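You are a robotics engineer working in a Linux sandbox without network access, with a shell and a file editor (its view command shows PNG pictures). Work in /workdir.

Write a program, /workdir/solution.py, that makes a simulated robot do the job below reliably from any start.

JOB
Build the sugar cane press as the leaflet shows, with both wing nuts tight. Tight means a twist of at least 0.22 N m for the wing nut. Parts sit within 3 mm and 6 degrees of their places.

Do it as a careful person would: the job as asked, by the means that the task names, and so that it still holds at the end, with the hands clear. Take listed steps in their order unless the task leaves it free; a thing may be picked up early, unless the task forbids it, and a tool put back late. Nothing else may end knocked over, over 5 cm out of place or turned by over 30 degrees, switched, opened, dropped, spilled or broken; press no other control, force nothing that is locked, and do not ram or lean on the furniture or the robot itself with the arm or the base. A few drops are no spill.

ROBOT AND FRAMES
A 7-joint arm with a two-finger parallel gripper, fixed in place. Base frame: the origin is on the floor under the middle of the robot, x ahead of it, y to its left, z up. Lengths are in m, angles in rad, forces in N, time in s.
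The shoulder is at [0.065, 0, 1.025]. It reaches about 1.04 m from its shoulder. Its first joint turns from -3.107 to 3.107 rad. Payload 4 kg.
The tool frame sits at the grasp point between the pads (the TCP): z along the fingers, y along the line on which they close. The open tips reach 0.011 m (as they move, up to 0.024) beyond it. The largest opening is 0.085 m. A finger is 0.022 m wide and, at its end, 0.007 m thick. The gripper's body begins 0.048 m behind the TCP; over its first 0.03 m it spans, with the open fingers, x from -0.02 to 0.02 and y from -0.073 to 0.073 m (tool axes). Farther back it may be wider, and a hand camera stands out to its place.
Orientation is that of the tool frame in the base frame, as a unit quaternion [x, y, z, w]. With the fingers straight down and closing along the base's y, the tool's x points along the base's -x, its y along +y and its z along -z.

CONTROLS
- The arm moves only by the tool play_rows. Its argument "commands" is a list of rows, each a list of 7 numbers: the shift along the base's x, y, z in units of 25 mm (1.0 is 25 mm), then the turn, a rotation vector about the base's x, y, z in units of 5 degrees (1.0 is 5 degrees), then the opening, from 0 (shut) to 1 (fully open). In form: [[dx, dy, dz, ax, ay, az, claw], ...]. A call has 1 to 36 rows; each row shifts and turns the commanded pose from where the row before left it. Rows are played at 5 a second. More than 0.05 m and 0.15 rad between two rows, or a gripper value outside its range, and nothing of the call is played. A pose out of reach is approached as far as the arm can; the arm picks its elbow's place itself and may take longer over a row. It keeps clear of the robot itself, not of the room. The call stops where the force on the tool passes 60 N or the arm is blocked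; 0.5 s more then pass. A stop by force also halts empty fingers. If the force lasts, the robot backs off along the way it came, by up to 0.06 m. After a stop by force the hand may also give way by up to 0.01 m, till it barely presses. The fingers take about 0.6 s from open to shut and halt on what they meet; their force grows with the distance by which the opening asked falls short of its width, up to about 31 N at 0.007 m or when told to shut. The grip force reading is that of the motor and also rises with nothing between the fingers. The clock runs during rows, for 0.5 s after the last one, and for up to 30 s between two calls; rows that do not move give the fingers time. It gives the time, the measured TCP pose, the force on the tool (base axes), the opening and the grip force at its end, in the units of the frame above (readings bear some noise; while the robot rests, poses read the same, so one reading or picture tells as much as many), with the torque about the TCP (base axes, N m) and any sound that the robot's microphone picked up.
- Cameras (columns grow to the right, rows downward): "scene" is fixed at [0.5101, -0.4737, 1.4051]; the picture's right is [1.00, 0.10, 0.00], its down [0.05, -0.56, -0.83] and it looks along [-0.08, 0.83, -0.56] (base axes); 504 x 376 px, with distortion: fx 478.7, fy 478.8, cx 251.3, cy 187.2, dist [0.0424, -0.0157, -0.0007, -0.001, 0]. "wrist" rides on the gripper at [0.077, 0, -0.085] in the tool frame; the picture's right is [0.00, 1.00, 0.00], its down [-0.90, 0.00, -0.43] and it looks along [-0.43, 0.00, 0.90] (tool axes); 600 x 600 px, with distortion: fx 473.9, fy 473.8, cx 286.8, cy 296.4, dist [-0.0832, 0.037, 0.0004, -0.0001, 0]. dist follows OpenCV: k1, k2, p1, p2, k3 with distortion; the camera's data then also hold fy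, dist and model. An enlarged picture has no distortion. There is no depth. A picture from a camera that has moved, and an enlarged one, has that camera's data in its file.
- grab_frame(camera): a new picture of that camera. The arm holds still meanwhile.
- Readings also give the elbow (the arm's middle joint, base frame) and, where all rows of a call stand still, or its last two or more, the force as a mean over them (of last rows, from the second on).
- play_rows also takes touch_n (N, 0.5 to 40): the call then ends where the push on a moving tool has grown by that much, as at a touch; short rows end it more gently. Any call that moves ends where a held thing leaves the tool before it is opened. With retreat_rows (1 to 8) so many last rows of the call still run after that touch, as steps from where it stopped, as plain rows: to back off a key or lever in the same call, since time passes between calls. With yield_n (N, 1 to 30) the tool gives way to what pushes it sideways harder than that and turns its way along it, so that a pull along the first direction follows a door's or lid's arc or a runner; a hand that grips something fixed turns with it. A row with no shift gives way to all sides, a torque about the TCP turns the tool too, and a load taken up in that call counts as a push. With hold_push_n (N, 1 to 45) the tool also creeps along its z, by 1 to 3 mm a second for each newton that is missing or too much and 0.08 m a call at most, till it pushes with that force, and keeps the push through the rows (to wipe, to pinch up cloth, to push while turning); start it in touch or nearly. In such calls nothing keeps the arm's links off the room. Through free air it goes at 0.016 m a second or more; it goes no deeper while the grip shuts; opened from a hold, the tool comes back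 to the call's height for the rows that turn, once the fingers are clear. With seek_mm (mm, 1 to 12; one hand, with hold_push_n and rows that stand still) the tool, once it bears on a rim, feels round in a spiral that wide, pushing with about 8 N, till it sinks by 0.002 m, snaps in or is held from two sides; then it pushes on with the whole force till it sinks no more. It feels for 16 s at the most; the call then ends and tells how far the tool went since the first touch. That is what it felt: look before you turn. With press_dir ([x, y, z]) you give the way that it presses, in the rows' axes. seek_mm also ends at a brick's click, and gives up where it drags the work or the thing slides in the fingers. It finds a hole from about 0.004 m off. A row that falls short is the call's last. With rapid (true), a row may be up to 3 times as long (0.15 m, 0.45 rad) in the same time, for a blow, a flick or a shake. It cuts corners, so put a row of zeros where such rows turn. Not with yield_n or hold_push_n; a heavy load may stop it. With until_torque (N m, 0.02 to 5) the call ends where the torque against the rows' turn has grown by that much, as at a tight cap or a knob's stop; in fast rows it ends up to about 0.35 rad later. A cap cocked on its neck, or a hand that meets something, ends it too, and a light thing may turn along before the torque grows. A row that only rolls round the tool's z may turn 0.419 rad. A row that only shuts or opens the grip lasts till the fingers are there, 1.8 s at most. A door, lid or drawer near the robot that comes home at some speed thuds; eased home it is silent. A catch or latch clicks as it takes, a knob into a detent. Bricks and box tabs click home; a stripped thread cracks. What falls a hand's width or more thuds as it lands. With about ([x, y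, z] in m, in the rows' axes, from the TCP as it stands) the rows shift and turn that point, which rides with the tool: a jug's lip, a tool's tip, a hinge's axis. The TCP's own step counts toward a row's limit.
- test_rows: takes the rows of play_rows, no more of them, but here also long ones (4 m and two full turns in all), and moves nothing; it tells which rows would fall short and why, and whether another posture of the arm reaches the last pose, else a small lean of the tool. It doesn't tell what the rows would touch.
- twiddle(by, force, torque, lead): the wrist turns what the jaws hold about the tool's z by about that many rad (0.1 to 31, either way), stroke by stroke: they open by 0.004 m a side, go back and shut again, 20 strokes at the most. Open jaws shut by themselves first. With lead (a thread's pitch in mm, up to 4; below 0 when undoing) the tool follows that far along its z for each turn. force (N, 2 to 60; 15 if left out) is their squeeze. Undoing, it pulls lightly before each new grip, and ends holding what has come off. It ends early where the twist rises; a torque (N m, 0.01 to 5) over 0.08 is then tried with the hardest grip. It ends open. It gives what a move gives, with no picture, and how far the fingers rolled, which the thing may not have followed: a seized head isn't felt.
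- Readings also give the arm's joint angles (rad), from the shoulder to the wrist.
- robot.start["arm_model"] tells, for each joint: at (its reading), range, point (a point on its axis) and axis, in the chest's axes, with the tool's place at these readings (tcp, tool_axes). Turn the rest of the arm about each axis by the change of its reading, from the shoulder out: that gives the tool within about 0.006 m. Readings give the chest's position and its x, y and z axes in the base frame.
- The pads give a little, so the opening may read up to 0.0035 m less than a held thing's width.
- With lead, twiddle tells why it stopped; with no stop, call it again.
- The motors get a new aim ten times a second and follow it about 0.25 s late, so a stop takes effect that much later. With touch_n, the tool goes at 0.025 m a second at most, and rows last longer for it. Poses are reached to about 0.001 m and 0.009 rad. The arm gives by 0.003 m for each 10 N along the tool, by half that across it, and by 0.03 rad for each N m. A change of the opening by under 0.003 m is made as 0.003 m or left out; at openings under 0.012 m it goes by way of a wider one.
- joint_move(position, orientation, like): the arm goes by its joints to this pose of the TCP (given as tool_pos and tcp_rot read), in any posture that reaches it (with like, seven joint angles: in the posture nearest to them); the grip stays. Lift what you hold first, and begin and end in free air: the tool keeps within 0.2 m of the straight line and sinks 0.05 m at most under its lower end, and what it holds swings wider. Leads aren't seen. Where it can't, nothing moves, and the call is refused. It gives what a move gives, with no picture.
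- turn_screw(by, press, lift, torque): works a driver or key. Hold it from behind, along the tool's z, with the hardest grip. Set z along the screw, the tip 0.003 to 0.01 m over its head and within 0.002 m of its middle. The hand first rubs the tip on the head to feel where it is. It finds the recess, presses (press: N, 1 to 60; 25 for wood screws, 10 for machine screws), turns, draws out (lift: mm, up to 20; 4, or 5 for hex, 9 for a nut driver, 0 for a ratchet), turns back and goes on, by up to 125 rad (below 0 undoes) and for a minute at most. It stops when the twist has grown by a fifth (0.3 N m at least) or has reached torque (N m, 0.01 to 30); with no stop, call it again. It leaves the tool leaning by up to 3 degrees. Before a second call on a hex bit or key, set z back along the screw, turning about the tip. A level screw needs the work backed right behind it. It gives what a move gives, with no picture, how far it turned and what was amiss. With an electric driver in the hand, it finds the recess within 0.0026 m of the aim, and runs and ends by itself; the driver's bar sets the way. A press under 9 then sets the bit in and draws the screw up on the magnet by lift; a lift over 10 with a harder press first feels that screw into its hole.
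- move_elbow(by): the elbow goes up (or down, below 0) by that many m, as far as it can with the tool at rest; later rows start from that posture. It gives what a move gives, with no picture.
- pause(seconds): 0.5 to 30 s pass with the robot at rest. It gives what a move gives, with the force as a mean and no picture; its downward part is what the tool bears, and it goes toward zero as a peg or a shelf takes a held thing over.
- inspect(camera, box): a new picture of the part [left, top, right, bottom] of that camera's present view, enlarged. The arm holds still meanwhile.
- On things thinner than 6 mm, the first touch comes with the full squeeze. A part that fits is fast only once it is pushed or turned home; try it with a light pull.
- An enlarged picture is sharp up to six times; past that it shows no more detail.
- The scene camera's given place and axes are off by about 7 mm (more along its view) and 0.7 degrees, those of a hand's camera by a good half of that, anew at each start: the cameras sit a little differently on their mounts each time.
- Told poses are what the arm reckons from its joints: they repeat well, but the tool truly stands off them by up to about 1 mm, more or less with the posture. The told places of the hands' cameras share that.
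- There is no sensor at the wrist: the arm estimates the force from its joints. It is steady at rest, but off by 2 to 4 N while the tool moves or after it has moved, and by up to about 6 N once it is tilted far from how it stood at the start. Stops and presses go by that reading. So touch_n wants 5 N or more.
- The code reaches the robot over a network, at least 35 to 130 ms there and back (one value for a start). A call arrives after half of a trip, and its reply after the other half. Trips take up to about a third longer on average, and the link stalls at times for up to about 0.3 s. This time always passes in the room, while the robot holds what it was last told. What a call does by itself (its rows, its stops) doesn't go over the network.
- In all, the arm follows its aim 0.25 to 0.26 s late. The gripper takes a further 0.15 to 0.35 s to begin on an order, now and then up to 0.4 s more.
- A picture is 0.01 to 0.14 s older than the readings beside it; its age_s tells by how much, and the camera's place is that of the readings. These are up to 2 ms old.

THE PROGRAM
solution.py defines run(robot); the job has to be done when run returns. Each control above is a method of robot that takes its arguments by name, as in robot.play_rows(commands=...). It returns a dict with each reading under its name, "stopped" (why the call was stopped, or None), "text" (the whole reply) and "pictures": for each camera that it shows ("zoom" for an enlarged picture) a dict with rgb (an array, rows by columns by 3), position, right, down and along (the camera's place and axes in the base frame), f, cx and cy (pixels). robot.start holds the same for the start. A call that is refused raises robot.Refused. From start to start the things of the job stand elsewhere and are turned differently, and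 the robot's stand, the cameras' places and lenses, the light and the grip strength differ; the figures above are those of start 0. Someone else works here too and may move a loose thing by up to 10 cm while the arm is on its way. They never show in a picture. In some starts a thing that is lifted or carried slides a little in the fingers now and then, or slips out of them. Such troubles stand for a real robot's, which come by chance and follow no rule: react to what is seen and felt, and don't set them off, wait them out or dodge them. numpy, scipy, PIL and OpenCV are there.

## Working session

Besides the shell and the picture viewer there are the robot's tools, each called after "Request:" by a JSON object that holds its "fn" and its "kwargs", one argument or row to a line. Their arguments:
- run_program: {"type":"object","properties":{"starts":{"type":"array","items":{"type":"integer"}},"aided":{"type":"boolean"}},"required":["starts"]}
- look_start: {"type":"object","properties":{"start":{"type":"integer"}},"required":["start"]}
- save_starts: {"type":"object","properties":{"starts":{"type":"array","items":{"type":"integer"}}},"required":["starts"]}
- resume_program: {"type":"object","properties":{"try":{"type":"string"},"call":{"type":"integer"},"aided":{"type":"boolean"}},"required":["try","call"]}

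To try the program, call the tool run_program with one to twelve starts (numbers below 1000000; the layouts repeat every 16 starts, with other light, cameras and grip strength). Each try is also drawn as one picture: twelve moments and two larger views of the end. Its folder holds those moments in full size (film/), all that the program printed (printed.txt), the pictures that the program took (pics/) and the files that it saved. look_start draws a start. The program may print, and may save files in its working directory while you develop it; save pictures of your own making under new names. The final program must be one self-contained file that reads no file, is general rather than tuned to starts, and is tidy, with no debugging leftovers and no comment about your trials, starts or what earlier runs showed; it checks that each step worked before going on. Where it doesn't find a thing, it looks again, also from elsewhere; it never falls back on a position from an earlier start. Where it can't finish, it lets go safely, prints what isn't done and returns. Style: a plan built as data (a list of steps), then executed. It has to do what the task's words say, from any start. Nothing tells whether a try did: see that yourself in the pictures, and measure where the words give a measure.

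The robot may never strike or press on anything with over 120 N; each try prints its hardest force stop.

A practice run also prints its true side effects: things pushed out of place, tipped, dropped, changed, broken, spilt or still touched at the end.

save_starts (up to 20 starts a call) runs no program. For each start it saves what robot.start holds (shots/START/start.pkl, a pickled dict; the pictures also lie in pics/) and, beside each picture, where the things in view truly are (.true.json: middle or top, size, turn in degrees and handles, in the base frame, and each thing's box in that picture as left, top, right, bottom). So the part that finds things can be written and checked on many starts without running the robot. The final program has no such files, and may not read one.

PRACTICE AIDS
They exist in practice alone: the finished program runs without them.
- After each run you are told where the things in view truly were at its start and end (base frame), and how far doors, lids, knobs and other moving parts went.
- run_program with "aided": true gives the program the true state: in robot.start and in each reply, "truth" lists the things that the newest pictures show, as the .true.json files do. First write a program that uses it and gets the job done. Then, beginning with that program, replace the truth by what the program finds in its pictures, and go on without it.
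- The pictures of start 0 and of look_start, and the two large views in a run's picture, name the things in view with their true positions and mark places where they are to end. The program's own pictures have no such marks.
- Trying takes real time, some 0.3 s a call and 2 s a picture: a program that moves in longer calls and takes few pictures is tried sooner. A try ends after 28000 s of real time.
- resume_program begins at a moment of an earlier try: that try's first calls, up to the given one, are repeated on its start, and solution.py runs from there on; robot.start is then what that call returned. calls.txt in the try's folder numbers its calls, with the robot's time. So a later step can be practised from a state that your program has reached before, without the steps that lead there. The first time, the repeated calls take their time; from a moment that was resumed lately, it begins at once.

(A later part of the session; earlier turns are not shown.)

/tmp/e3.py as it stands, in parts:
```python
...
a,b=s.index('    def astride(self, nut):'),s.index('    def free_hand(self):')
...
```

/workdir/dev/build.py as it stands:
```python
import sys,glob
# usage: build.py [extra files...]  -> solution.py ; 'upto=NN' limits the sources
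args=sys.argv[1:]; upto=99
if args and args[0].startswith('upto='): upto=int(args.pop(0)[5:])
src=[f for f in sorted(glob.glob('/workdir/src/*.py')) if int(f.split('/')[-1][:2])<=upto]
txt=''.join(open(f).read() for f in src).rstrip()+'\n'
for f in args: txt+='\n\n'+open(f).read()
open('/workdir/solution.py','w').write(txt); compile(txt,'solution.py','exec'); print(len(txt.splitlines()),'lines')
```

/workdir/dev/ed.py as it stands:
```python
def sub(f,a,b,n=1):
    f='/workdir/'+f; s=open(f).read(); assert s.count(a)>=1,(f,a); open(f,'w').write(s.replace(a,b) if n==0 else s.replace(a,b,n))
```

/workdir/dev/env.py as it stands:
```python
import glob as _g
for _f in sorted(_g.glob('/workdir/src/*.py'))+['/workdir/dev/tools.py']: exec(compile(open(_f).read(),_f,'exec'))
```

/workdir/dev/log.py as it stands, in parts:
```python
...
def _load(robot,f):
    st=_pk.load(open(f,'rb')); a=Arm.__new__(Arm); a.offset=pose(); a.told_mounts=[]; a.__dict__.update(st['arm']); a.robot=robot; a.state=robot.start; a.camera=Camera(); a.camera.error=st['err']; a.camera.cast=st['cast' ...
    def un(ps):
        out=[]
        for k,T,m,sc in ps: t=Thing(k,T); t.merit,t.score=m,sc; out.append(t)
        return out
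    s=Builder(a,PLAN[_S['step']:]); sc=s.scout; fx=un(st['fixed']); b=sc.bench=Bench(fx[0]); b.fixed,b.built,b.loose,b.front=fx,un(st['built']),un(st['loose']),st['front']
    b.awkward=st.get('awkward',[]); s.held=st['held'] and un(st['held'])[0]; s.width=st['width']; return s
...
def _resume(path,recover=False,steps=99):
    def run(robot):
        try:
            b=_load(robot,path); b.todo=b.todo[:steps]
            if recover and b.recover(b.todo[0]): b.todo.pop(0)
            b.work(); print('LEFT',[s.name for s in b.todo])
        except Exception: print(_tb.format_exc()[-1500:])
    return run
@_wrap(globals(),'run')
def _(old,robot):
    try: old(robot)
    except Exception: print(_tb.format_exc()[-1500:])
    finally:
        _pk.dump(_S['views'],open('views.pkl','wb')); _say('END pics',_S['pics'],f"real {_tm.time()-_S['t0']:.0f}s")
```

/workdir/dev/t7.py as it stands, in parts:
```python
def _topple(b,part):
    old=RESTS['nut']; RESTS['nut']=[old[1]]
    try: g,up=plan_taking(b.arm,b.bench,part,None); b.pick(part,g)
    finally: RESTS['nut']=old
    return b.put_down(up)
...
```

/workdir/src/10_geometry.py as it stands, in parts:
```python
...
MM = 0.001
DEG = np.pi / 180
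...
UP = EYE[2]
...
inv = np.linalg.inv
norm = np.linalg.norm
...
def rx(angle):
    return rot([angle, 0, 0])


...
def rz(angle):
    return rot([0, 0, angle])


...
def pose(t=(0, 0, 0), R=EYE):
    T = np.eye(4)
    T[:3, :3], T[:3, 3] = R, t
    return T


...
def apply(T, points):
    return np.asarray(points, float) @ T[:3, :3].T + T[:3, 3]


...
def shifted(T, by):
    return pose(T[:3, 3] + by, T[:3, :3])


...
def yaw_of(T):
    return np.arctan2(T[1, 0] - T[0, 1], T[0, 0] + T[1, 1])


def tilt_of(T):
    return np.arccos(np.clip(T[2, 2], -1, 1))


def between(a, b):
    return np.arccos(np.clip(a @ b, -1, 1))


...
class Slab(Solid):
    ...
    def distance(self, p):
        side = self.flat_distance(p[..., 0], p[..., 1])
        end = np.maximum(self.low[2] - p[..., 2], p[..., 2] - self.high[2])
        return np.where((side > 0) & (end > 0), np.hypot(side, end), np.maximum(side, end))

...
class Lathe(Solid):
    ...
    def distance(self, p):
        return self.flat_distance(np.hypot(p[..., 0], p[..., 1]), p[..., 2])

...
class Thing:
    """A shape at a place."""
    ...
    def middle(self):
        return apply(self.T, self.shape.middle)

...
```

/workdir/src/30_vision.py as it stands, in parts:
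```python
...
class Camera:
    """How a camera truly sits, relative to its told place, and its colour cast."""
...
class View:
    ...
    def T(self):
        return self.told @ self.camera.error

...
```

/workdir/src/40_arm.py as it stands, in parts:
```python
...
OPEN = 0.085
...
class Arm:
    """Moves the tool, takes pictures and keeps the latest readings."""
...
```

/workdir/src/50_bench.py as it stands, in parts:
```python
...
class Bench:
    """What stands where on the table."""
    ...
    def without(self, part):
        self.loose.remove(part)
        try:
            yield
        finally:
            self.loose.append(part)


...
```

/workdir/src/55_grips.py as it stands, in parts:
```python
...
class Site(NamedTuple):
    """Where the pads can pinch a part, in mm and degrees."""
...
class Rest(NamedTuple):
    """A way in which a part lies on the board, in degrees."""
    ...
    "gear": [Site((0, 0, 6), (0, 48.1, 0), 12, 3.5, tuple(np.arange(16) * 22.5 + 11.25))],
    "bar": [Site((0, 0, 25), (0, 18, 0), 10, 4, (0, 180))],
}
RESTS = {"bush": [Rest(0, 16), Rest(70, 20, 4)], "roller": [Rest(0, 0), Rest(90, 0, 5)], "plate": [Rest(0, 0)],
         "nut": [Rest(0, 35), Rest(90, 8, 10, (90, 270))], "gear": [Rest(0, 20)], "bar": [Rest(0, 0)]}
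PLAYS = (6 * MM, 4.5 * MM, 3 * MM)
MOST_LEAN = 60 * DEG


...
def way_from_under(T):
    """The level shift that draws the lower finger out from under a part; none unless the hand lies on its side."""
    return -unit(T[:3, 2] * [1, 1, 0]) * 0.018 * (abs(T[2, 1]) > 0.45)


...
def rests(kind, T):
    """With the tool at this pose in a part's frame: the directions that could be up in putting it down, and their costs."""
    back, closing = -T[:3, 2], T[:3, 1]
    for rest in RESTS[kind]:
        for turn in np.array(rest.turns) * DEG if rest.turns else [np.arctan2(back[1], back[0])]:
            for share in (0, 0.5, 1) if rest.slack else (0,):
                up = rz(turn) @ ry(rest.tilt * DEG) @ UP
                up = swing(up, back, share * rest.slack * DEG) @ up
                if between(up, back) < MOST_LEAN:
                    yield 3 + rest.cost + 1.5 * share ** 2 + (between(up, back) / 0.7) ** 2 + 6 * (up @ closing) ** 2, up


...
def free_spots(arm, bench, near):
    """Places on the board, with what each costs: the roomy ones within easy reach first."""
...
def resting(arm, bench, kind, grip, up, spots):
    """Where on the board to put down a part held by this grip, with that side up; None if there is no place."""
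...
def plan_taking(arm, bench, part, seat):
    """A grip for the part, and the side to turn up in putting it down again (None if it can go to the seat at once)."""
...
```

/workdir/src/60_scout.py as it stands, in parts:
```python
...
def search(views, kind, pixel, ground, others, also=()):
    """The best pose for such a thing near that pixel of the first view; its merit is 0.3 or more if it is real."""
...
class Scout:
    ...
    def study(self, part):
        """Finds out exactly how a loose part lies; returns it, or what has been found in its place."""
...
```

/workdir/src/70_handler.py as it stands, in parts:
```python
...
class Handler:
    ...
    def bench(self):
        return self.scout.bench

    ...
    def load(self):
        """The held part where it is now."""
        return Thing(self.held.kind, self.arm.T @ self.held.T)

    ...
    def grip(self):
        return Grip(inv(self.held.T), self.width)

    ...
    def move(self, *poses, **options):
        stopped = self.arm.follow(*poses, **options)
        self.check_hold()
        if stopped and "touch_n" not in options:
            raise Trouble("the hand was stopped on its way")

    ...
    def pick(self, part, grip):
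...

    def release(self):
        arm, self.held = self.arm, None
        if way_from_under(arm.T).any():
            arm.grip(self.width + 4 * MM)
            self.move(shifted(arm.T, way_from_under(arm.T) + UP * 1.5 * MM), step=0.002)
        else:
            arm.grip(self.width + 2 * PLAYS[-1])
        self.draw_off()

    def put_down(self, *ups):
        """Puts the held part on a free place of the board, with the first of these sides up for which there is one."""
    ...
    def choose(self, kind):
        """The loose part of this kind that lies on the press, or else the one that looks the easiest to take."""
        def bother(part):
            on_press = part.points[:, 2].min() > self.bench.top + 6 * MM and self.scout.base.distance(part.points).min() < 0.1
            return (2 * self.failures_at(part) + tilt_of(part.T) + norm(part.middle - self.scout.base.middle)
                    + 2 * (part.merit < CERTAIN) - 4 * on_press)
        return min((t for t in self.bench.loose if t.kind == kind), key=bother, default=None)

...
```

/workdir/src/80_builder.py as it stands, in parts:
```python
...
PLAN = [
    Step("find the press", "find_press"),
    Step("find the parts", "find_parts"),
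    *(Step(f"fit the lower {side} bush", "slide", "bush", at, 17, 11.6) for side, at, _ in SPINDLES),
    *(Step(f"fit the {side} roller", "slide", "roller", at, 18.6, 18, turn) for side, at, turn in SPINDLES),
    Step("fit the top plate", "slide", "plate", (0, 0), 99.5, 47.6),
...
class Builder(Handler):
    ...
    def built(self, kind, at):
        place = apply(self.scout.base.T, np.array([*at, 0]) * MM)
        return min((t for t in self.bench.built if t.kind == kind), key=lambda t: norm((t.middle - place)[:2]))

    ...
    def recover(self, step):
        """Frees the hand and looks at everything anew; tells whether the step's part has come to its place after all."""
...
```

```bash
cd /workdir; for f in runs/0[2-9]*/printed.txt; do s=$(grep -E "^To |^Not|left the tool|LOST" $f | grep -E "fingers|left the tool|slipped" | cut -c1-110 | sed 's/call play_rows stop: stopped in//; s/; the commanded.*//' | tr '\n' '|'); [ -n "$s" ] && echo "${f:5:-12}: $s"; done | cut -c1-600; grep -B3 -A12 "LOST" runs/047_start52/printed.txt | grep -E "LOST|scan|study|load" | cut -c1-200 | head -40
```

```text
026_start3: [491s c459]     row 1: the held thing left the tool|
029_start3: [491s c460]     row 5: the held thing left the tool|
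034_start3: [716s c591]     row 1: the held thing left the tool|  [716.2 c591] step: z 898.90 yaw -112.7 F [ 0.3 -0.7  0.7] M [0.14, 0.01, 0.15] gap 22.4 q7 -0.26 q3 -1.52 st|[730s c607]     row 1: the held thing left the tool|  [730.2 c607] step: z 898.40 yaw -132.9 F [-0.7 -2.5  1.5] M [-0.06, -0.21, 0.46] gap 22.4 q7 -0.59 q3 -1.45 |[732s c608]     row 1: the held thing left the tool|  [731.7 c608] step: z 898.50 yaw -134.1 F [-1.3 -0.6  2.1] M [0.12, -0.23, 0.6] gap 22.8 q7 -0.60 q3 -1.45 st|[733s c609]     row 1: the held thing left the tool|  [733.1 c609] step: z 898.60 yaw -135.4 F [-0.
036_start3: [1011s c772]     row 12: the held thing left the tool|To fit the right gear: the gear is not in the fingers.|
037_start32: [930s c784]     row 6: the held thing left the tool|[1086s c863]     row 4: the held thing left the tool|[1103s c874]     row 4: the held thing left the tool|
037_start33: [904s c741]     row 11: the held thing left the tool|[1048s c820]     row 11: the held thing left the tool|
041_start35: To put on the left wing nut: the nut is not in the fingers.|[784s c638]     row 11: the held thing left the tool|[931s c716]     row 10: the held thing left the tool|
041_start37: To fit the turning bar: the fingers met something beside the bar.|[1336s c1010]     row 3: the held thing left the tool|To fit the turning bar: the bar is not in the fingers.|
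041_start38: [426s c364]     row 11: the held thing left the tool|To fit the upper left bush: the bush is not in the fingers.|[1133s c848]     row 11: the held thing left the tool|[1269s c956]     row 3: the held thing left the tool|To fit the turning bar: the bar is not in the fingers.|
041_start39: [337s c334]     row 3: the held thing left the tool|To fit the left roller: the roller is not in the fingers.|[671s c667]     row 3: the held thing left the tool|To fit the upper left bush: the bush is not in the fingers.|[810s c777]     row 6: the held thing left the tool|To fit the upper right bush: the bush is not in the fingers.|[910s c877]     row 6: the held thing left the tool|To fit the upper right bush: the bush is not in the fingers.|[1130s c1068]     row 20: the held thing left the tool|To put on the right wing nut: the nut is not in the fingers.|[1427s c1299]     row 3
041_start40: To put on the left wing nut: the nut is not in the fingers.|To put on the left wing nut: the nut is not in the fingers.|To put on the right wing nut: the nut is not in the fingers.|
041_start43: To fit the lower left bush: the bush sits badly in the fingers.|To fit the lower right bush: the bush sits badly in the fingers.|
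041_start45: [1016s c783]     row 3: the held thing left the tool|
041_start47: To fit the top plate: the fingers met something beside the plate.|[848s c741]     row 11: the held thing left the tool|[989s c819]     row 11: the held thing left the tool|
044_start38: [988s c769]     row 11: the held thing left the tool|[1155s c861]     row 11: the held thing left the tool|
045_start38: [984s c769]     row 11: the held thing left the tool|[1023s c797]     row 4: the held thing left the tool|[1027s c801]     row 3: the held thing left the tool|[1051s c818]     row 3: the held thing left the tool|[1192s c891]     row 11: the held thing left the tool|
046_start38: [990s c769]     row 11: the held thing left the tool|[1143s c848]     row 10: the held thing left the tool|
047_start48: [901s c799]     row 6: the held thing left the tool|[1078s c888]     row 5: the held thing left the tool|
047_start49: [960s c733]     row 11: the held thing left the tool|[1114s c812]     row 11: the held thing left the tool|
047_start50: [744s c617]     row 11: the held thing left the tool|
047_start52: [222s c216]     row 3: the held thing left the tool|To fit the back roller: the roller is not in the fingers.|[516s c482]     row 12: the held thing left the tool|To fit the upper left bush: the bush is not in the fingers.|[591s c596]     row 4: the held thing left the tool|To fit the upper left bush: the bush is not in the fingers.|[809s c801]     row 3: the held thing left the tool|To fit the upper right bush: the bush is not in the fingers.|[1492s c1503]     row 12: the held thing left the tool|To put on the right wing nut: the nut is not in the fingers.|
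047_start56: [537s c464]     row 12: the held thing left the tool|To fit the upper right bush: the bush is not in the fingers.|[699s c580]     row 8: the held thing left the tool|To put on the right wing nut: the nut is not in the fingers.|[777s c638]     row 2: the held thing left the tool|To put on the right wing nut: the nut is not in the fingers.|[1193s c891]     row 11: the held thing left the tool|[1307s c985]     row 4: the held thing left the tool|To fit the right gear: the gear is not in the fingers.|
047_start57: To fit the lower left bush: the bush is not in the fingers.|[1340s c1120]     row 11: the held thing left the tool|
054_start52: [977s c947]     row 4: the held thing left the tool|
[222s c216]    LOST gap 0.0 for 9.6
[232s c227]   scan +roller[-113, 164, 64]t2m0.39
[236s c231]   scan -nut[-142, -154, 19]t132m0.27
[244s c239]   scan -nut[-108, -183, 2]t48m0.26
[249s c253]   scan +nut[261, -199, 3]t75m0.22
[260s c258]   scan +nut[3, -69, 12]t129m0.25
[265s c262]   study roller score 0.52 moved 0.9 tilt 0 [-112.8  165.     0. ] yaw 91.5 lean [ 0.3 -0.1]
[270s c270]   scan -nut[261, -199, 3]t75m0.22
[516s c482]    LOST gap 0.0 for 30.0
[529s c493]   scan +bush[-298, -111, 10]t1m0.67
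[580s c587]   study bush score 0.66 moved 0.4 tilt 1 [-297.3 -111.1    0.1] yaw 46.4 lean [0.7 0.1]
[589s c595]    load 0.60/0.60 gap 29.6 shift [-0.1  0.1  0.2] turn [-0.1  0.1  0. ]
[591s c596]    LOST gap 0.0 for 30.0
[603s c607]   scan +bush[-270, -145, 10]t180m0.62
[641s c668]   study bush score 0.53 moved 1.1 tilt 179 [-269.1 -145.9   19.9] yaw 112.6 lean [ 32.6 176. ]
[809s c801]    LOST gap 0.0 for 20.8
[822s c812]   scan +bush[-481, -49, -1]t176m0.52
[852s c840]   study bush score 0.55 moved 1.8 tilt 179 [-479.2  -48.6    7.8] yaw -132.3 lean [-131.   122.1]
[864s c848]    load 0.47/0.49 gap 20.3 shift [ 0.5 -0.  -0.3] turn [0.1 1.5 0.1]
[869s c851]    load 0.42/0.42 gap 20.3 shift [ 0.2 -0.  -0.2] turn [-0.  -0.2 -0. ]
[1492s c1503]    LOST gap 26.4 for 37.5
[1502s c1553]   scan +nut[111, -6, 12]t169m0.28
[1536s c1593]   scan +nut[108, -145, 18]t90m0.30
[1548s c1597]   study nut score 0.54 moved 2.1 tilt 179 [111.8  -7.4  21.9] yaw 105.3 lean [ 92.2 153.2]
[1550s c1615]   scan +nut[58, -111, 9]t85m0.24
[1560s c1619]   study nut score 0.48 moved 0.5 tilt 179 [112.1  -7.8  21.7] yaw 20.5 lean [171.6  50.6]
```

```bash
cd /workdir; export OMP_NUM_THREADS=1 OPENBLAS_NUM_THREADS=1; cat > dev/p7.py <<'E'
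# planner coverage: python3 dev/p7.py N case...
exec(open('dev/env.py').read())
from multiprocessing import Pool
import re
cv2.setNumThreads(1)
class R: Refused=Exception
CASES={'nut0':('nut',0,0),'nut90':('nut',90,21),'nut123':('nut',123,0),'nut180':('nut',180,0),'bush0':('bush',0,0),'bush68':('bush',68,0),'bush180':('bush',180,0),
 'roller90':('roller',90,0),'gear0':('gear',0,0),'gear90':('gear',90,11.25),'plate0':('plate',0,0),'bar90':('bar',90,0),'bar0':('bar',0,0)}
CK=[]
for f in sorted(glob.glob('runs/047_start*/ck*.pkl')):
    if '60' in f.split('/')[1]: continue
    st=pickle.load(open(f,'rb')); CK.append((PLAN[st['step']],f))
def world(f):
    st=pickle.load(open(f,'rb')); a=Arm.__new__(Arm); a.offset=pose(); a.__dict__.update(st['arm']); a.state=pickle.load(open('shots/0/start.pkl','rb')); a.camera=Camera()
    un=lambda ps:[Thing(k,T) for k,T,m,s in ps if m>=0.3]
    fx=un(st['fixed']); b=Bench(fx[0]); b.fixed,b.built,b.loose,b.front=fx,un(st['built']),un(st['loose']),st['front']
    return a,b,PLAN[st['step']]
def lay(b,k,at,Rm):
    p=Thing(k,pose(at,Rm)); p.T=shifted(p.T,at-p.middle); pts=p.points
    on=b.board.distance(pts*[1,1,0]+UP*b.board.middle[2])<0
    p.T=shifted(p.T,UP*(b.top-(pts[:,2]+0.012*~on).min())); return p,on.all() or not on.any()
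def test(job):
    case,seed=job; k,tilt,spin=CASES[case]; rng=np.random.default_rng(seed)
    fs=[f for s,f in CK if s.kind==k and s.action!='tighten']; f=fs[rng.integers(len(fs))]; a,b,step=world(f)
    own=[t for t in b.loose if t.kind==k]
    src=own[rng.integers(len(own))] if own else b.built[0]
    if own: b.loose.remove(src)
    seat=b.built[0].T@pose(np.array([*step.at,step.height])*MM,rz(step.turn*DEG))
    for _ in range(500):
        s=rng.uniform(0,1)**2; at=src.middle*(1-s)+s*seat[:3,3]+rng.normal(0,0.04,3)
        p,ok=lay(b,k,at,rz(rng.uniform(0,7))@rx(tilt*DEG)@rz(spin*DEG*rng.choice([1,-1])))
        if ok and apply(inv(b.board.T),p.points)[:,1].min()>-b.front and all(t.distance(p.points).min()>0.5*MM and p.distance(t.points).min()>0.5*MM for t in b.things if t is not b.board): break
    else: return case,None,''
    b.loose.append(p); out=f"{case} {seed} at {np.round(apply(inv(b.board.T),p.middle)*1000).astype(int).tolist()} r{norm((p.middle-a.shoulder)[:2]):.2f} near "+str([(t.kind,round(t.distance(p.points).min()*1000)) for t in b.things if t is not p and t is not b.board and t.distance(p.points).min()<0.03])
    for n in range(6):
        t0=time.time(); pl=plan_taking(a,b,p,seat); dt=time.time()-t0
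        if pl is None: return case,False,out+f' [t{tilt_of(p.T)/DEG:.0f} STUCK {dt:.0f}s]'
        g,up=pl
        if up is None: return case,True,out+' ok'
        with b.without(p): P=resting(a,b,k,g,up,free_spots(a,b,p.middle))
        t=tilt_of(P)/DEG; out+=f' <w{g.width/MM:.0f} l{180-tilt_of(p.T@g.T)/DEG:.0f}>{180-tilt_of(P@g.T)/DEG:.0f} t{t:.0f} {dt:.0f}s>'
        head=rz(np.arctan2(P[1,2],P[0,2])+np.pi/2); mid=apply(P,p.shape.middle)
        Rm=rz(yaw_of(P)) if t<45 else head@rx((68 if k=='bush' else 123 if k=='nut' and t>105 else 90)*DEG)@rz(21*DEG*(k=='nut' and t<=105))
        p.T=lay(b,k,mid,Rm)[0].T
    return case,False,out+' LOOP'
if __name__=='__main__':
    N=int(sys.argv[1]); verbose='-v' in sys.argv; cases=[c for c in sys.argv[2:] if c in CASES] or list(CASES)
    with Pool(2) as pool:
        for c in cases:
            r=pool.map(test,[(c,s) for s in range(N)],1); print('==',c,Counter(x[1] for x in r),flush=True)
            for x in [x for x in r if x[1] is False or verbose][:12]: print('   ',x[2],flush=True)
E
time python3 dev/p7.py 20 nut0 nut90 nut123 nut180 bush0 bush68 bush180
```

```text
== nut0 Counter({True: 19, False: 1})
    nut0 9 at [8, -51, 11] r0.46 near [('base', 13)] [t0 STUCK 11s]
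== nut90 Counter({True: 18, False: 2})
    nut90 1 at [-93, -34, 8] r0.50 near [('base', 8)] [t90 STUCK 11s]
    nut90 9 at [8, -51, 8] r0.46 near [('holders', 28), ('base', 18)] [t90 STUCK 13s]
== nut123 Counter({True: 18, False: 2})
    nut123 1 at [-93, -34, 8] r0.50 near [('base', 7)] [t123 STUCK 8s]
    nut123 9 at [8, -51, 8] r0.46 near [('holders', 26), ('base', 17)] [t123 STUCK 11s]
== nut180 Counter({False: 20})
    nut180 0 at [249, -114, 11] r0.37 near [] [t180 STUCK 2s]
    nut180 1 at [-93, -34, 11] r0.50 near [('base', 12)] [t180 STUCK 2s]
    nut180 2 at [253, -113, 11] r0.37 near [] [t180 STUCK 2s]
    nut180 3 at [264, -143, 11] r0.35 near [] [t180 STUCK 2s]
    nut180 4 at [297, -2, 11] r0.49 near [('gear', 25)] [t180 STUCK 2s]
    nut180 5 at [102, 10, 11] r0.40 near [('base', 28)] [t180 STUCK 2s]
    nut180 6 at [-107, -43, 11] r0.49 near [('base', 22)] [t180 STUCK 1s]
    nut180 7 at [166, -22, 11] r0.47 near [('base', 28)] [t180 STUCK 2s]
    nut180 8 at [186, -56, 11] r0.41 near [] [t180 STUCK 1s]
    nut180 9 at [8, -51, 11] r0.46 near [('base', 9)] [t180 STUCK 1s]
    nut180 10 at [345, -116, 11] r0.41 near [('gear', 28)] [t180 STUCK 2s]
    nut180 11 at [269, -58, 11] r0.56 near [] [t180 STUCK 2s]
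== bush0 Counter({True: 20})
== bush68 Counter({True: 20})
== bush180 Counter({True: 20})
real	5m47.518s
user	11m10.762s
sys	0m3.733s
```

```bash
cd /workdir; export OMP_NUM_THREADS=1 OPENBLAS_NUM_THREADS=1; (python3 dev/p7.py 20 roller90 gear0 gear90 plate0 bar90 bar0 > /tmp/p7b.txt 2>&1 &) ; python3 - <<'E'
s=open('dev/t7.py').read()
s=s[:s.index('def run(robot)')]+'''def run(robot):
    b=_load(robot,'/workdir/runs/047_start49/ck%s.pkl'); part=b.choose('nut'); n=0
    for _ in range(4):
      try:
        while n<10:
            b.arm.asked_gap=OPEN; part=b.scout.study(part); t=tilt_of(part.T)/DEG
            if t<60: part=_topple(b,part); continue
            g,up=plan_taking(b.arm,b.bench,part,None); b.pick(part,g); part=b.put_down(up); n+=t<100
            if n%%2: b.bench.awkward.append(part.middle)
        b.scout.study(part); return
      except Trouble: b.recover(b.todo[0]); part=b.choose('nut')
'''
import subprocess,re
c=re.search(r'c(\d+)\] == put on the left wing',open('runs/047_start49/printed.txt').read())[1]
open('dev/t7.py','w').write(s%c); print(c)
E
grep -c refused runs/047_start49/printed.txt; python3 dev/build.py dev/log.py dev/t7.py
```

```text
519
0
2226 lines
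```

Request:
{"fn": "resume_program", "kwargs": {
  "try": "047_start49",
  "call": 519
}}

```text
start 49: the program crashed; ended at 640 s after 7 calls; force stops 0; side effects: none; picture: runs/055_start49/film.png
truly, at the start (base frame, m): red press base middle [0.435, 0.463, 0.817], turned -45.0 degrees; brass bush middle [0.38, 0.638, 0.762], turned 31.0 degrees; brass bush middle [0.025, 0.569, 0.753], turned 81.0 degrees; fluted roller middle [0.168, 0.486, 0.816], turned 37.0 degrees; iron gear middle [0.484, 0.261, 0.758], turned -67.0 degrees; brass bush middle [0.054, 0.666, 0.762], turned -4.0 degrees; brass bush middle [0.185, 0.665, 0.762], turned 50.0 degrees; fluted roller middle [0.301, 0.458, 0.773], turned -132.0 degrees; iron gear middle [0.559, 0.529, 0.758], turned -22.0 degrees; brass bush middle [0.26, 0.776, 0.762], turned -76.0 degrees; brass bush middle [0.262, 0.673, 0.762], turned 160.0 degrees; fluted roller middle [0.203, 0.732, 0.816], turned 173.0 degrees; iron gear middle [0.657, 0.244, 0.758], turned 56.0 degrees; red top plate middle [0.682, 0.329, 0.766], turned -45.0 degrees; turning bar middle [0.329, 0.357, 0.787], turned -45.0 degrees; wing nut middle [0.605, 0.081, 0.76], turned -92.0 degrees
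truly, at the end (base frame, m): red press base middle [0.435, 0.463, 0.817], turned -45.0 degrees; brass bush middle [0.454, 0.438, 0.866], turned -57.0 degrees; fluted roller middle [0.453, 0.482, 0.84], turned 44.0 degrees; iron gear middle [0.484, 0.261, 0.758], turned -67.0 degrees; brass bush middle [0.409, 0.481, 0.866], turned -47.0 degrees; fluted roller middle [0.453, 0.438, 0.84], turned -124.0 degrees; brass bush middle [0.453, 0.482, 0.866], turned -109.0 degrees; fluted roller middle [0.409, 0.481, 0.84], turned 148.0 degrees; iron gear middle [0.657, 0.244, 0.758], turned 56.0 degrees; red top plate middle [0.442, 0.471, 0.862], turned -45.0 degrees; turning bar middle [0.329, 0.357, 0.787], turned -45.0 degrees; wing nut middle [0.605, 0.081, 0.76], turned -92.0 degrees; wing nut middle [0.501, 0.091, 0.751], turned 102.0 degrees; bar rest middle [0.332, 0.36, 0.762], turned -45.0 degrees; green work board middle [0.41, 0.438, 0.756], turned -45.0 degrees
[640s c526]   study nut score 0.50 moved 0.7 tilt 1 [ 310.1 -182.3  -11.9] yaw 147.5 lean [-0.8  0.1]
Traceback (most recent call last):
  File "solution.py", line 2222, in run
    if t<60: part=_topple(b,part); continue
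                  ~~~~~~~^^^^^^^^
  File "solution.py", line 2201, in _topple
    try: g,up=plan_taking(b.arm,b.bench,part,None); b.pick(part,g)
         ^^^^
TypeError: cannot unpack non-iterable NoneType object
```

```bash
cd /workdir; sed -i "s/part=b.choose('nut'); n=0/part=max((t for t in b.bench.loose if t.kind=='nut' and t.merit>=CERTAIN),key=lambda t:tilt_of(t.T)); n=0/" dev/t7.py; python3 dev/build.py dev/log.py dev/t7.py; cat /tmp/p7b.txt
```

```text
2226 lines
== roller90 Counter({True: 18, False: 2})
    roller90 3 at [-90, 130, 20] r0.62 near [('base', 2)] [t90 STUCK 4s]
    roller90 10 at [-40, -43, 20] r0.44 near [('holders', 20), ('base', 2)] [t90 STUCK 4s]
== gear0 Counter({True: 20})
== gear90 Counter({True: 17, False: 3})
    gear90 1 at [37, -145, 24] r0.37 near [('holders', 16), ('bar', 6)] [t90 STUCK 0s]
    gear90 14 at [159, 58, 24] r0.63 near [('base', 7)] [t90 STUCK 0s]
    gear90 15 at [66, -41, 24] r0.42 near [('holders', 28), ('base', 1)] [t90 STUCK 1s]
== plate0 Counter({True: 9, None: 6, False: 5})
    plate0 3 at [170, 207, -6] r0.67 near [] [t0 STUCK 0s]
    plate0 7 at [170, 40, 6] r0.53 near [('holders', 5), ('base', 3)] [t0 STUCK 0s]
    plate0 9 at [317, 211, -6] r0.78 near [] [t0 STUCK 0s]
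    plate0 16 at [123, 53, 6] r0.56 near [('holders', 25), ('base', 9), ('nut', 14)] [t0 STUCK 0s]
    plate0 18 at [165, 43, 6] r0.53 near [('holders', 4), ('base', 3)] [t0 STUCK 0s]
== bar90 Counter({False: 18, None: 2})
    bar90 0 at [38, -49, 13] r0.41 near [('holders', 2), ('base', 6)] [t90 STUCK 0s]
    bar90 1 at [14, -71, 13] r0.44 near [('holders', 14), ('base', 6)] [t90 STUCK 0s]
    bar90 2 at [20, -58, 13] r0.40 near [('holders', 9), ('base', 4)] [t90 STUCK 0s]
    bar90 3 at [-7, -84, 13] r0.39 near [('holders', 9), ('base', 12)] [t90 STUCK 0s]
    bar90 4 at [-8, -93, 13] r0.38 near [('holders', 1), ('base', 21)] [t90 STUCK 0s]
    bar90 5 at [-40, -48, 13] r0.44 near [('holders', 7), ('base', 2)] [t90 STUCK 0s]
    bar90 6 at [7, -64, 13] r0.45 near [('holders', 9), ('base', 3)] [t90 STUCK 0s]
    bar90 7 at [-7, -76, 13] r0.39 near [('holders', 3), ('base', 4)] [t90 STUCK 0s]
    bar90 8 at [-51, -66, 13] r0.42 near [('holders', 2), ('base', 10)] [t90 STUCK 0s]
    bar90 9 at [-25, -54, 13] r0.46 near [('holders', 7), ('base', 1)] [t90 STUCK 0s]
    bar90 10 at [-5, -87, 13] r0.39 near [('holders', 5), ('base', 15)] [t90 STUCK 0s]
    bar90 12 at [-1, -32, 13] r0.37 near [('base', 14)] [t90 STUCK 0s]
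== bar0 Counter({True: 14, False: 6})
    bar0 0 at [47, -45, 35] r0.42 near [('holders', 18), ('base', 4)] [t0 STUCK 0s]
    bar0 1 at [-55, -45, 35] r0.47 near [('holders', 4), ('base', 1)] [t0 STUCK 0s]
    bar0 2 at [20, -58, 35] r0.40 near [('holders', 20), ('base', 10)] [t0 STUCK 0s]
    bar0 5 at [-40, -48, 35] r0.44 near [('holders', 20), ('base', 3)] [t0 STUCK 0s]
    bar0 9 at [-25, -54, 35] r0.46 near [('holders', 24), ('base', 8)] [t0 STUCK 0s]
    bar0 15 at [8, -59, 35] r0.40 near [('holders', 19), ('base', 11)] [t0 STUCK 0s]
```

Request:
{"fn": "resume_program", "kwargs": {
  "try": "047_start49",
  "call": 519
}}

```text
start 49: the program ran to its end; ended at 1570 s after 696 calls; force stops 0; side effects: none; picture: runs/056_start49/film.png
truly, at the start (base frame, m): red press base middle [0.435, 0.463, 0.817], turned -45.0 degrees; brass bush middle [0.38, 0.638, 0.762], turned 31.0 degrees; brass bush middle [0.025, 0.569, 0.753], turned 81.0 degrees; fluted roller middle [0.168, 0.486, 0.816], turned 37.0 degrees; iron gear middle [0.484, 0.261, 0.758], turned -67.0 degrees; brass bush middle [0.054, 0.666, 0.762], turned -4.0 degrees; brass bush middle [0.185, 0.665, 0.762], turned 50.0 degrees; fluted roller middle [0.301, 0.458, 0.773], turned -132.0 degrees; iron gear middle [0.559, 0.529, 0.758], turned -22.0 degrees; brass bush middle [0.26, 0.776, 0.762], turned -76.0 degrees; brass bush middle [0.262, 0.673, 0.762], turned 160.0 degrees; fluted roller middle [0.203, 0.732, 0.816], turned 173.0 degrees; iron gear middle [0.657, 0.244, 0.758], turned 56.0 degrees; red top plate middle [0.682, 0.329, 0.766], turned -45.0 degrees; turning bar middle [0.329, 0.357, 0.787], turned -45.0 degrees; wing nut middle [0.605,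 0.081, 0.76], turned -92.0 degrees
truly, at the end (base frame, m): red press base middle [0.435, 0.463, 0.817], turned -45.0 degrees; brass bush middle [0.454, 0.438, 0.866], turned -57.0 degrees; fluted roller middle [0.453, 0.482, 0.84], turned 44.0 degrees; iron gear middle [0.484, 0.261, 0.758], turned -67.0 degrees; brass bush middle [0.409, 0.481, 0.866], turned -47.0 degrees; fluted roller middle [0.453, 0.438, 0.84], turned -124.0 degrees; iron gear middle [0.559, 0.529, 0.758], turned -22.0 degrees; brass bush middle [0.453, 0.482, 0.866], turned -109.0 degrees; fluted roller middle [0.409, 0.481, 0.84], turned 148.0 degrees; iron gear middle [0.657, 0.244, 0.758], turned 56.0 degrees; red top plate middle [0.442, 0.471, 0.862], turned -45.0 degrees; turning bar middle [0.329, 0.357, 0.787], turned -45.0 degrees; wing nut middle [0.066, 0.599, 0.763], turned 101.0 degrees; wing nut middle [0.501, 0.091, 0.751], turned 102.0 degrees; bar rest middle [0.332, 0.36, 0.762], turned -45.0 degrees; green work board middle [0.41, 0.438, 0.756], turned -45.0 degrees
24.9 lean [ 49.3 -70.5]
[1433s c1123]   study nut score 0.56 moved 2.7 tilt 89 [-261.6  -85.5    8.4] yaw -74.6 lean [ 50.4 -73.7]
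[1433s c1123]   plan w11.9 play 6.0 lean 8 up 35 3.7s
[1445s c1127]    pick nut 0.62 shift [-0.1 -1.  -0. ] turn [-0.3 -0.6 -0.2]
[1448s c1129]    guarded8 free left [-0.2  0.1 -0.7] F [-0.3  1.1  1.3]
[1451s c1133]    load 0.42/0.44 gap 12.0 shift [-0.1  0.1  0.1] turn [ 0.3 -0.2  0.1]
[1461s c1137]    load 0.49/0.50 gap 12.0 shift [-0.1 -0.   0.2] turn [0.3 0.5 0.4]
[1466s c1140]    guarded6 free left [-0.   0.1  3.9] F [ 0.6  1.4 -0.6]
[1466s c1140]       hand low 1.0944005949460323 nut low 0.8599477116556509 tip [-0.2  4.6  6.1]
[1466s c1141]       a 0.48 tilt 35 low 0.1 gap 12.0 tool [110.1 525.  779.4] F [ 0.6  1.4 -0.6]
[1470s c1145]    call pause stop:  F [-0.7  1.7  1.4] gap 13.6 q3 -0.04 
[1470s c1146]       b 0.64 tilt 36 low -0.7 gap 13.6 tool [109.8 524.8 778.6] F [-0.7  1.7  1.4]
[1471s c1148]       c 0.63 tilt 36 low -0.5 gap 16.0 tool [109.8 524.8 778.6] F [-0.5  2.   2.4]
[1476s c1151]   put [-270.4 -131.2    0. ] yaw 164.9 lean [-0.  0.]
[1488s c1160]   study nut score 0.52 moved 1.1 tilt 0 [-269.6 -132.     0.1] yaw 167.7 lean [ 0.3 -0.3]
[1488s c1160]   plan w37.5 play 6.0 lean 45 up 86 1.8s
[1494s c1162]    pick nut 0.54 shift [1.4 0.8 0. ] turn [ 0.2 -0.1  2.1]
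[1497s c1164]    guarded8 free left [0.1 0.4 0.3] F [-1.4  2.7  0.5]
[1501s c1168]    load 0.42/0.41 gap 38.1 shift [-0.4  0.1 -0.6] turn [-1.1  0.3  0.4]
[1506s c1171]    load 0.48/0.56 gap 38.1 shift [ 0.1  0.1 -0.1] turn [-0.2 -0.3  0.4]
[1511s c1174]    guarded6 free left [0.7 0.6 2.3] F [-1.6  1.8  0.3]
[1514s c1177]   put [-358.8 -131.2    8.4] yaw 124.9 lean [-49.3  70.5]
[1523s c1184]   study nut score 0.53 moved 2.7 tilt 89 [-356.4 -132.     8.4] yaw 142.6 lean [-50.8  73.5]
[1523s c1184]   plan w36.0 play 6.0 lean 2 up 35 4.0s
[1538s c1190]    pick nut 0.56 shift [-0.5 -0.4 -0. ] turn [1.4 1.4 0.2]
[1541s c1192]    guarded8 free left [0.2 0.6 0.5] F [-1.6  1.1  1.3]
[1544s c1194]    guarded6 free left [0.4 0.6 2.2] F [-1.8  0.7  2.9]
[1549s c1199]    load 0.43/0.42 gap 37.6 shift [-0.6  0.1  0.1] turn [ 0.6 -0.5  0.7]
[1554s c1201]    load 0.54/0.55 gap 37.6 shift [-0.  -0.1  0.2] turn [-0.5 -0.6 -0.5]
[1558s c1204]    guarded6 free left [-0.   0.6  2.1] F [0.6 2.  2.6]
[1561s c1207]   put [-354.8 -128.9    0. ] yaw 144.9 lean [-0.  0.]
[1570s c1215]   study nut score 0.54 moved 1.9 tilt 1 [-356.7 -129.6    0.1] yaw 146.4 lean [-0.3  0.7]
```

```bash
cd /workdir; grep -E "hand low|      [abcd] |study|trouble" runs/056_start49/printed.txt | cut -c1-100 | grep -v "tilt 89\|tilt 90" | sed 's/^\[[0-9]*s c[0-9]*\] *//; s/ tool.*//; s/\(\.[0-9]\)[0-9]\{6,\}/\1/g' | awk '/^study/{print line " => " $8; line=""; next} {line=line " | " $0}' | cut -c1-260
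```

```text
 | hand low 1.0 nut low 0.6 tip [0.5 5.1 6.1] | a 0.60 tilt 33 low 1.6 gap 12.0 | b 0.64 tilt 35 low 0.1 gap 12.8 | c 0.66 tilt 35 low 0.0 gap 15.7 => 1
 | trouble: the nut is not in the fingers => 0
 => 0
 | hand low -0.8 nut low -0.2 tip [-1.8  5.3  6.1] | a 0.63 tilt 36 low -0.4 gap 12.0 | b 0.58 tilt 33 low -1.9 gap 12.5 | c 0.55 tilt 31 low -1.8 gap 16.0 => 1
 | hand low -0.3 nut low 0.5 tip [-1.8  4.7  5.9] | a 0.50 tilt 32 low -0.6 gap 12.0 | b 0.50 tilt 27 low -0.2 gap 12.0 | c 0.48 tilt 26 low -0.9 gap 16.0 => 1
 | hand low -0.8 nut low -0.1 tip [-2.1  5.   6. ] | a 0.56 tilt 36 low -0.9 gap 12.0 | b 0.67 tilt 33 low -0.3 gap 12.8 | c 0.63 tilt 33 low -0.7 gap 16.0 => 0
 | hand low -0.5 nut low -0.1 tip [-2.4  5.5  5.9] | a 0.46 tilt 31 low -1.2 gap 12.0 | b 0.53 tilt 25 low -0.4 gap 12.0 | c 0.54 tilt 28 low -0.5 gap 16.0 => 1
 | hand low 1.5 nut low 0.3 tip [-2.   6.2  6.1] | a 0.62 tilt 35 low 0.6 gap 12.0 | b 0.54 tilt 31 low -1.3 gap 21.1 | c 0.47 tilt 33 low -2.4 gap 15.7 => 1
 => 91
 | hand low 0.6 nut low 0.4 tip [-2.2  6.1  6. ] | a 0.57 tilt 38 low 0.1 gap 11.5 | b 0.21 tilt 34 low -4.7 gap 12.0 | c 0.27 tilt 33 low -8.1 gap 16.0 => 1
 | hand low -0.8 nut low -0.3 tip [2.  5.9 5.7] | a 0.53 tilt 32 low -0.6 gap 12.0 | b 0.57 tilt 26 low -1.5 gap 12.8 | c 0.48 tilt 25 low -0.8 gap 15.7 => 1
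 | hand low 1.0 nut low 0.8 tip [-0.2  4.6  6.1] | a 0.48 tilt 35 low 0.1 gap 12.0 | b 0.64 tilt 36 low -0.7 gap 13.6 | c 0.63 tilt 36 low -0.5 gap 16.0 => 0
 => 1
```

```bash
cd /workdir; export OMP_NUM_THREADS=1 OPENBLAS_NUM_THREADS=1; cp -r src src_v4; python3 - <<'E'
exec(open('/workdir/dev/ed.py').read())
sub('src/70_handler.py','''    def release(self):
        arm, self.held = self.arm, None
        if way_from_under(arm.T).any():
            arm.grip(self.width + 4 * MM)
            self.move(shifted(arm.T, way_from_under(arm.T) + UP * 1.5 * MM), step=0.002)
''','''    def release(self):
        """Lets go; a part that lies on the lower finger may first slide down to the board between barely open pads."""
        arm, self.held = self.arm, None
        if way_from_under(arm.T).any():
            self.move(shifted(arm.T, -UP * MM))
            arm.grip(self.width + 1 * MM)
            arm.grip(self.width + 4 * MM)
            self.move(shifted(arm.T, way_from_under(arm.T) + UP * 2.5 * MM), step=0.002)
''')
sub('src/55_grips.py','''    "bar": [Site((0, 0, 25), (0, 18, 0), 10, 4, (0, 180))],
}
RESTS = {"bush": [Rest(0, 16), Rest(70, 20, 4)], "roller": [Rest(0, 0), Rest(90, 0, 5)], "plate": [Rest(0, 0)],
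         "nut": [Rest(0, 35), Rest(90, 8, 10, (90, 270))], "gear": [Rest(0, 20)], "bar": [Rest(0, 0)]}
PLAYS = (6 * MM, 4.5 * MM, 3 * MM)
MOST_LEAN = 60 * DEG
''','''    "bar": [Site((0, 0, 25), (0, 18, 0), 10, 4, (0, 180)), Site((26, 0, 25), (0, 0, 10), 0, 6, (0, 180))],
}
RESTS = {
    "bush": [Rest(0, 16), Rest(70, 20, 4)],
    "roller": [Rest(0, 0), Rest(90, 0, 5)],
    "plate": [Rest(0, 0)],
    "nut": [Rest(0, 35), Rest(90, 8, 10, (90, 270)), Rest(123, 36, 20, (90, 270))],
    "gear": [Rest(0, 20)],
    "bar": [Rest(0, 19)],
}
PLAYS = (6 * MM, 4.5 * MM, 3 * MM)
MOST_LEAN = 60 * DEG
''')
sub('src/55_grips.py','''                if between(up, back) < MOST_LEAN:
                    yield''','''                if between(up, back) < MOST_LEAN + 12 * DEG * (kind == "bar"):
                    yield''')
E
time python3 dev/p7.py 12 nut180 bar90 -v
```

```text
== nut180 Counter({True: 12})
    nut180 0 at [249, -114, 11] r0.37 near [] <w38 l0>39 t141 5s> <w38 l3>30 t90 4s> <w12 l8>55 t35 4s> ok
    nut180 1 at [-93, -34, 11] r0.50 near [('base', 12)] <w17 l15>24 t141 9s> <w38 l3>30 t90 4s> <w12 l8>55 t35 4s> ok
    nut180 2 at [253, -113, 11] r0.37 near [] <w38 l0>39 t141 5s> <w38 l3>30 t90 4s> <w12 l8>55 t35 4s> ok
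    nut180 3 at [264, -143, 11] r0.35 near [] <w38 l0>39 t141 5s> <w38 l3>30 t90 4s> <w12 l8>55 t35 4s> ok
    nut180 4 at [297, -2, 11] r0.49 near [('gear', 25)] <w38 l0>39 t141 4s> <w38 l3>30 t90 4s> <w12 l8>55 t35 5s> ok
    nut180 5 at [102, 10, 11] r0.40 near [('base', 28)] <w17 l8>18 t158 5s> <w38 l3>30 t90 4s> <w12 l8>55 t35 6s> ok
    nut180 6 at [-107, -43, 11] r0.49 near [('base', 22)] <w38 l0>39 t141 5s> <w38 l3>30 t90 4s> <w12 l8>55 t35 4s> ok
    nut180 7 at [166, -22, 11] r0.47 near [('base', 28)] <w17 l8>18 t158 5s> <w38 l3>30 t90 4s> <w12 l8>55 t35 6s> ok
    nut180 8 at [186, -56, 11] r0.41 near [] <w38 l0>39 t141 4s> <w38 l3>30 t90 4s> <w12 l8>55 t35 6s> ok
    nut180 9 at [8, -51, 11] r0.46 near [('base', 9)] <w17 l8>18 t158 15s> <w38 l3>30 t90 4s> <w12 l8>55 t35 5s> ok
    nut180 10 at [345, -116, 11] r0.41 near [('gear', 28)] <w17 l8>18 t158 5s> <w38 l3>30 t90 4s> <w12 l8>55 t35 4s> ok
    nut180 11 at [269, -58, 11] r0.56 near [] <w38 l0>39 t141 5s> <w38 l3>30 t90 4s> <w12 l8>55 t35 5s> ok
== bar90 Counter({False: 7, True: 4, None: 1})
    bar90 0 at [38, -49, 13] r0.41 near [('holders', 2), ('base', 6)] <w10 l45>71 t19 1s> ok
    bar90 1 at [14, -71, 13] r0.44 near [('holders', 14), ('base', 6)] <w10 l45>71 t19 1s> ok
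    bar90 2 at [20, -58, 13] r0.40 near [('holders', 9), ('base', 4)] [t90 STUCK 0s]
    bar90 3 at [-7, -84, 13] r0.39 near [('holders', 9), ('base', 12)] [t90 STUCK 0s]
    bar90 4 at [-8, -93, 13] r0.38 near [('holders', 1), ('base', 21)] [t90 STUCK 0s]
    bar90 5 at [-40, -48, 13] r0.44 near [('holders', 7), ('base', 2)] [t90 STUCK 0s]
    bar90 6 at [7, -64, 13] r0.45 near [('holders', 9), ('base', 3)] [t90 STUCK 0s]
    bar90 7 at [-7, -76, 13] r0.39 near [('holders', 3), ('base', 4)] <w10 l45>71 t19 1s> ok
    bar90 8 at [-51, -66, 13] r0.42 near [('holders', 2), ('base', 10)] <w10 l52>71 t19 1s> ok
    bar90 9 at [-25, -54, 13] r0.46 near [('holders', 7), ('base', 1)] [t90 STUCK 0s]
    bar90 10 at [-5, -87, 13] r0.39 near [('holders', 5), ('base', 15)] [t90 STUCK 0s]
    
real	2m2.937s
user	3m46.152s
sys	0m4.308s
```

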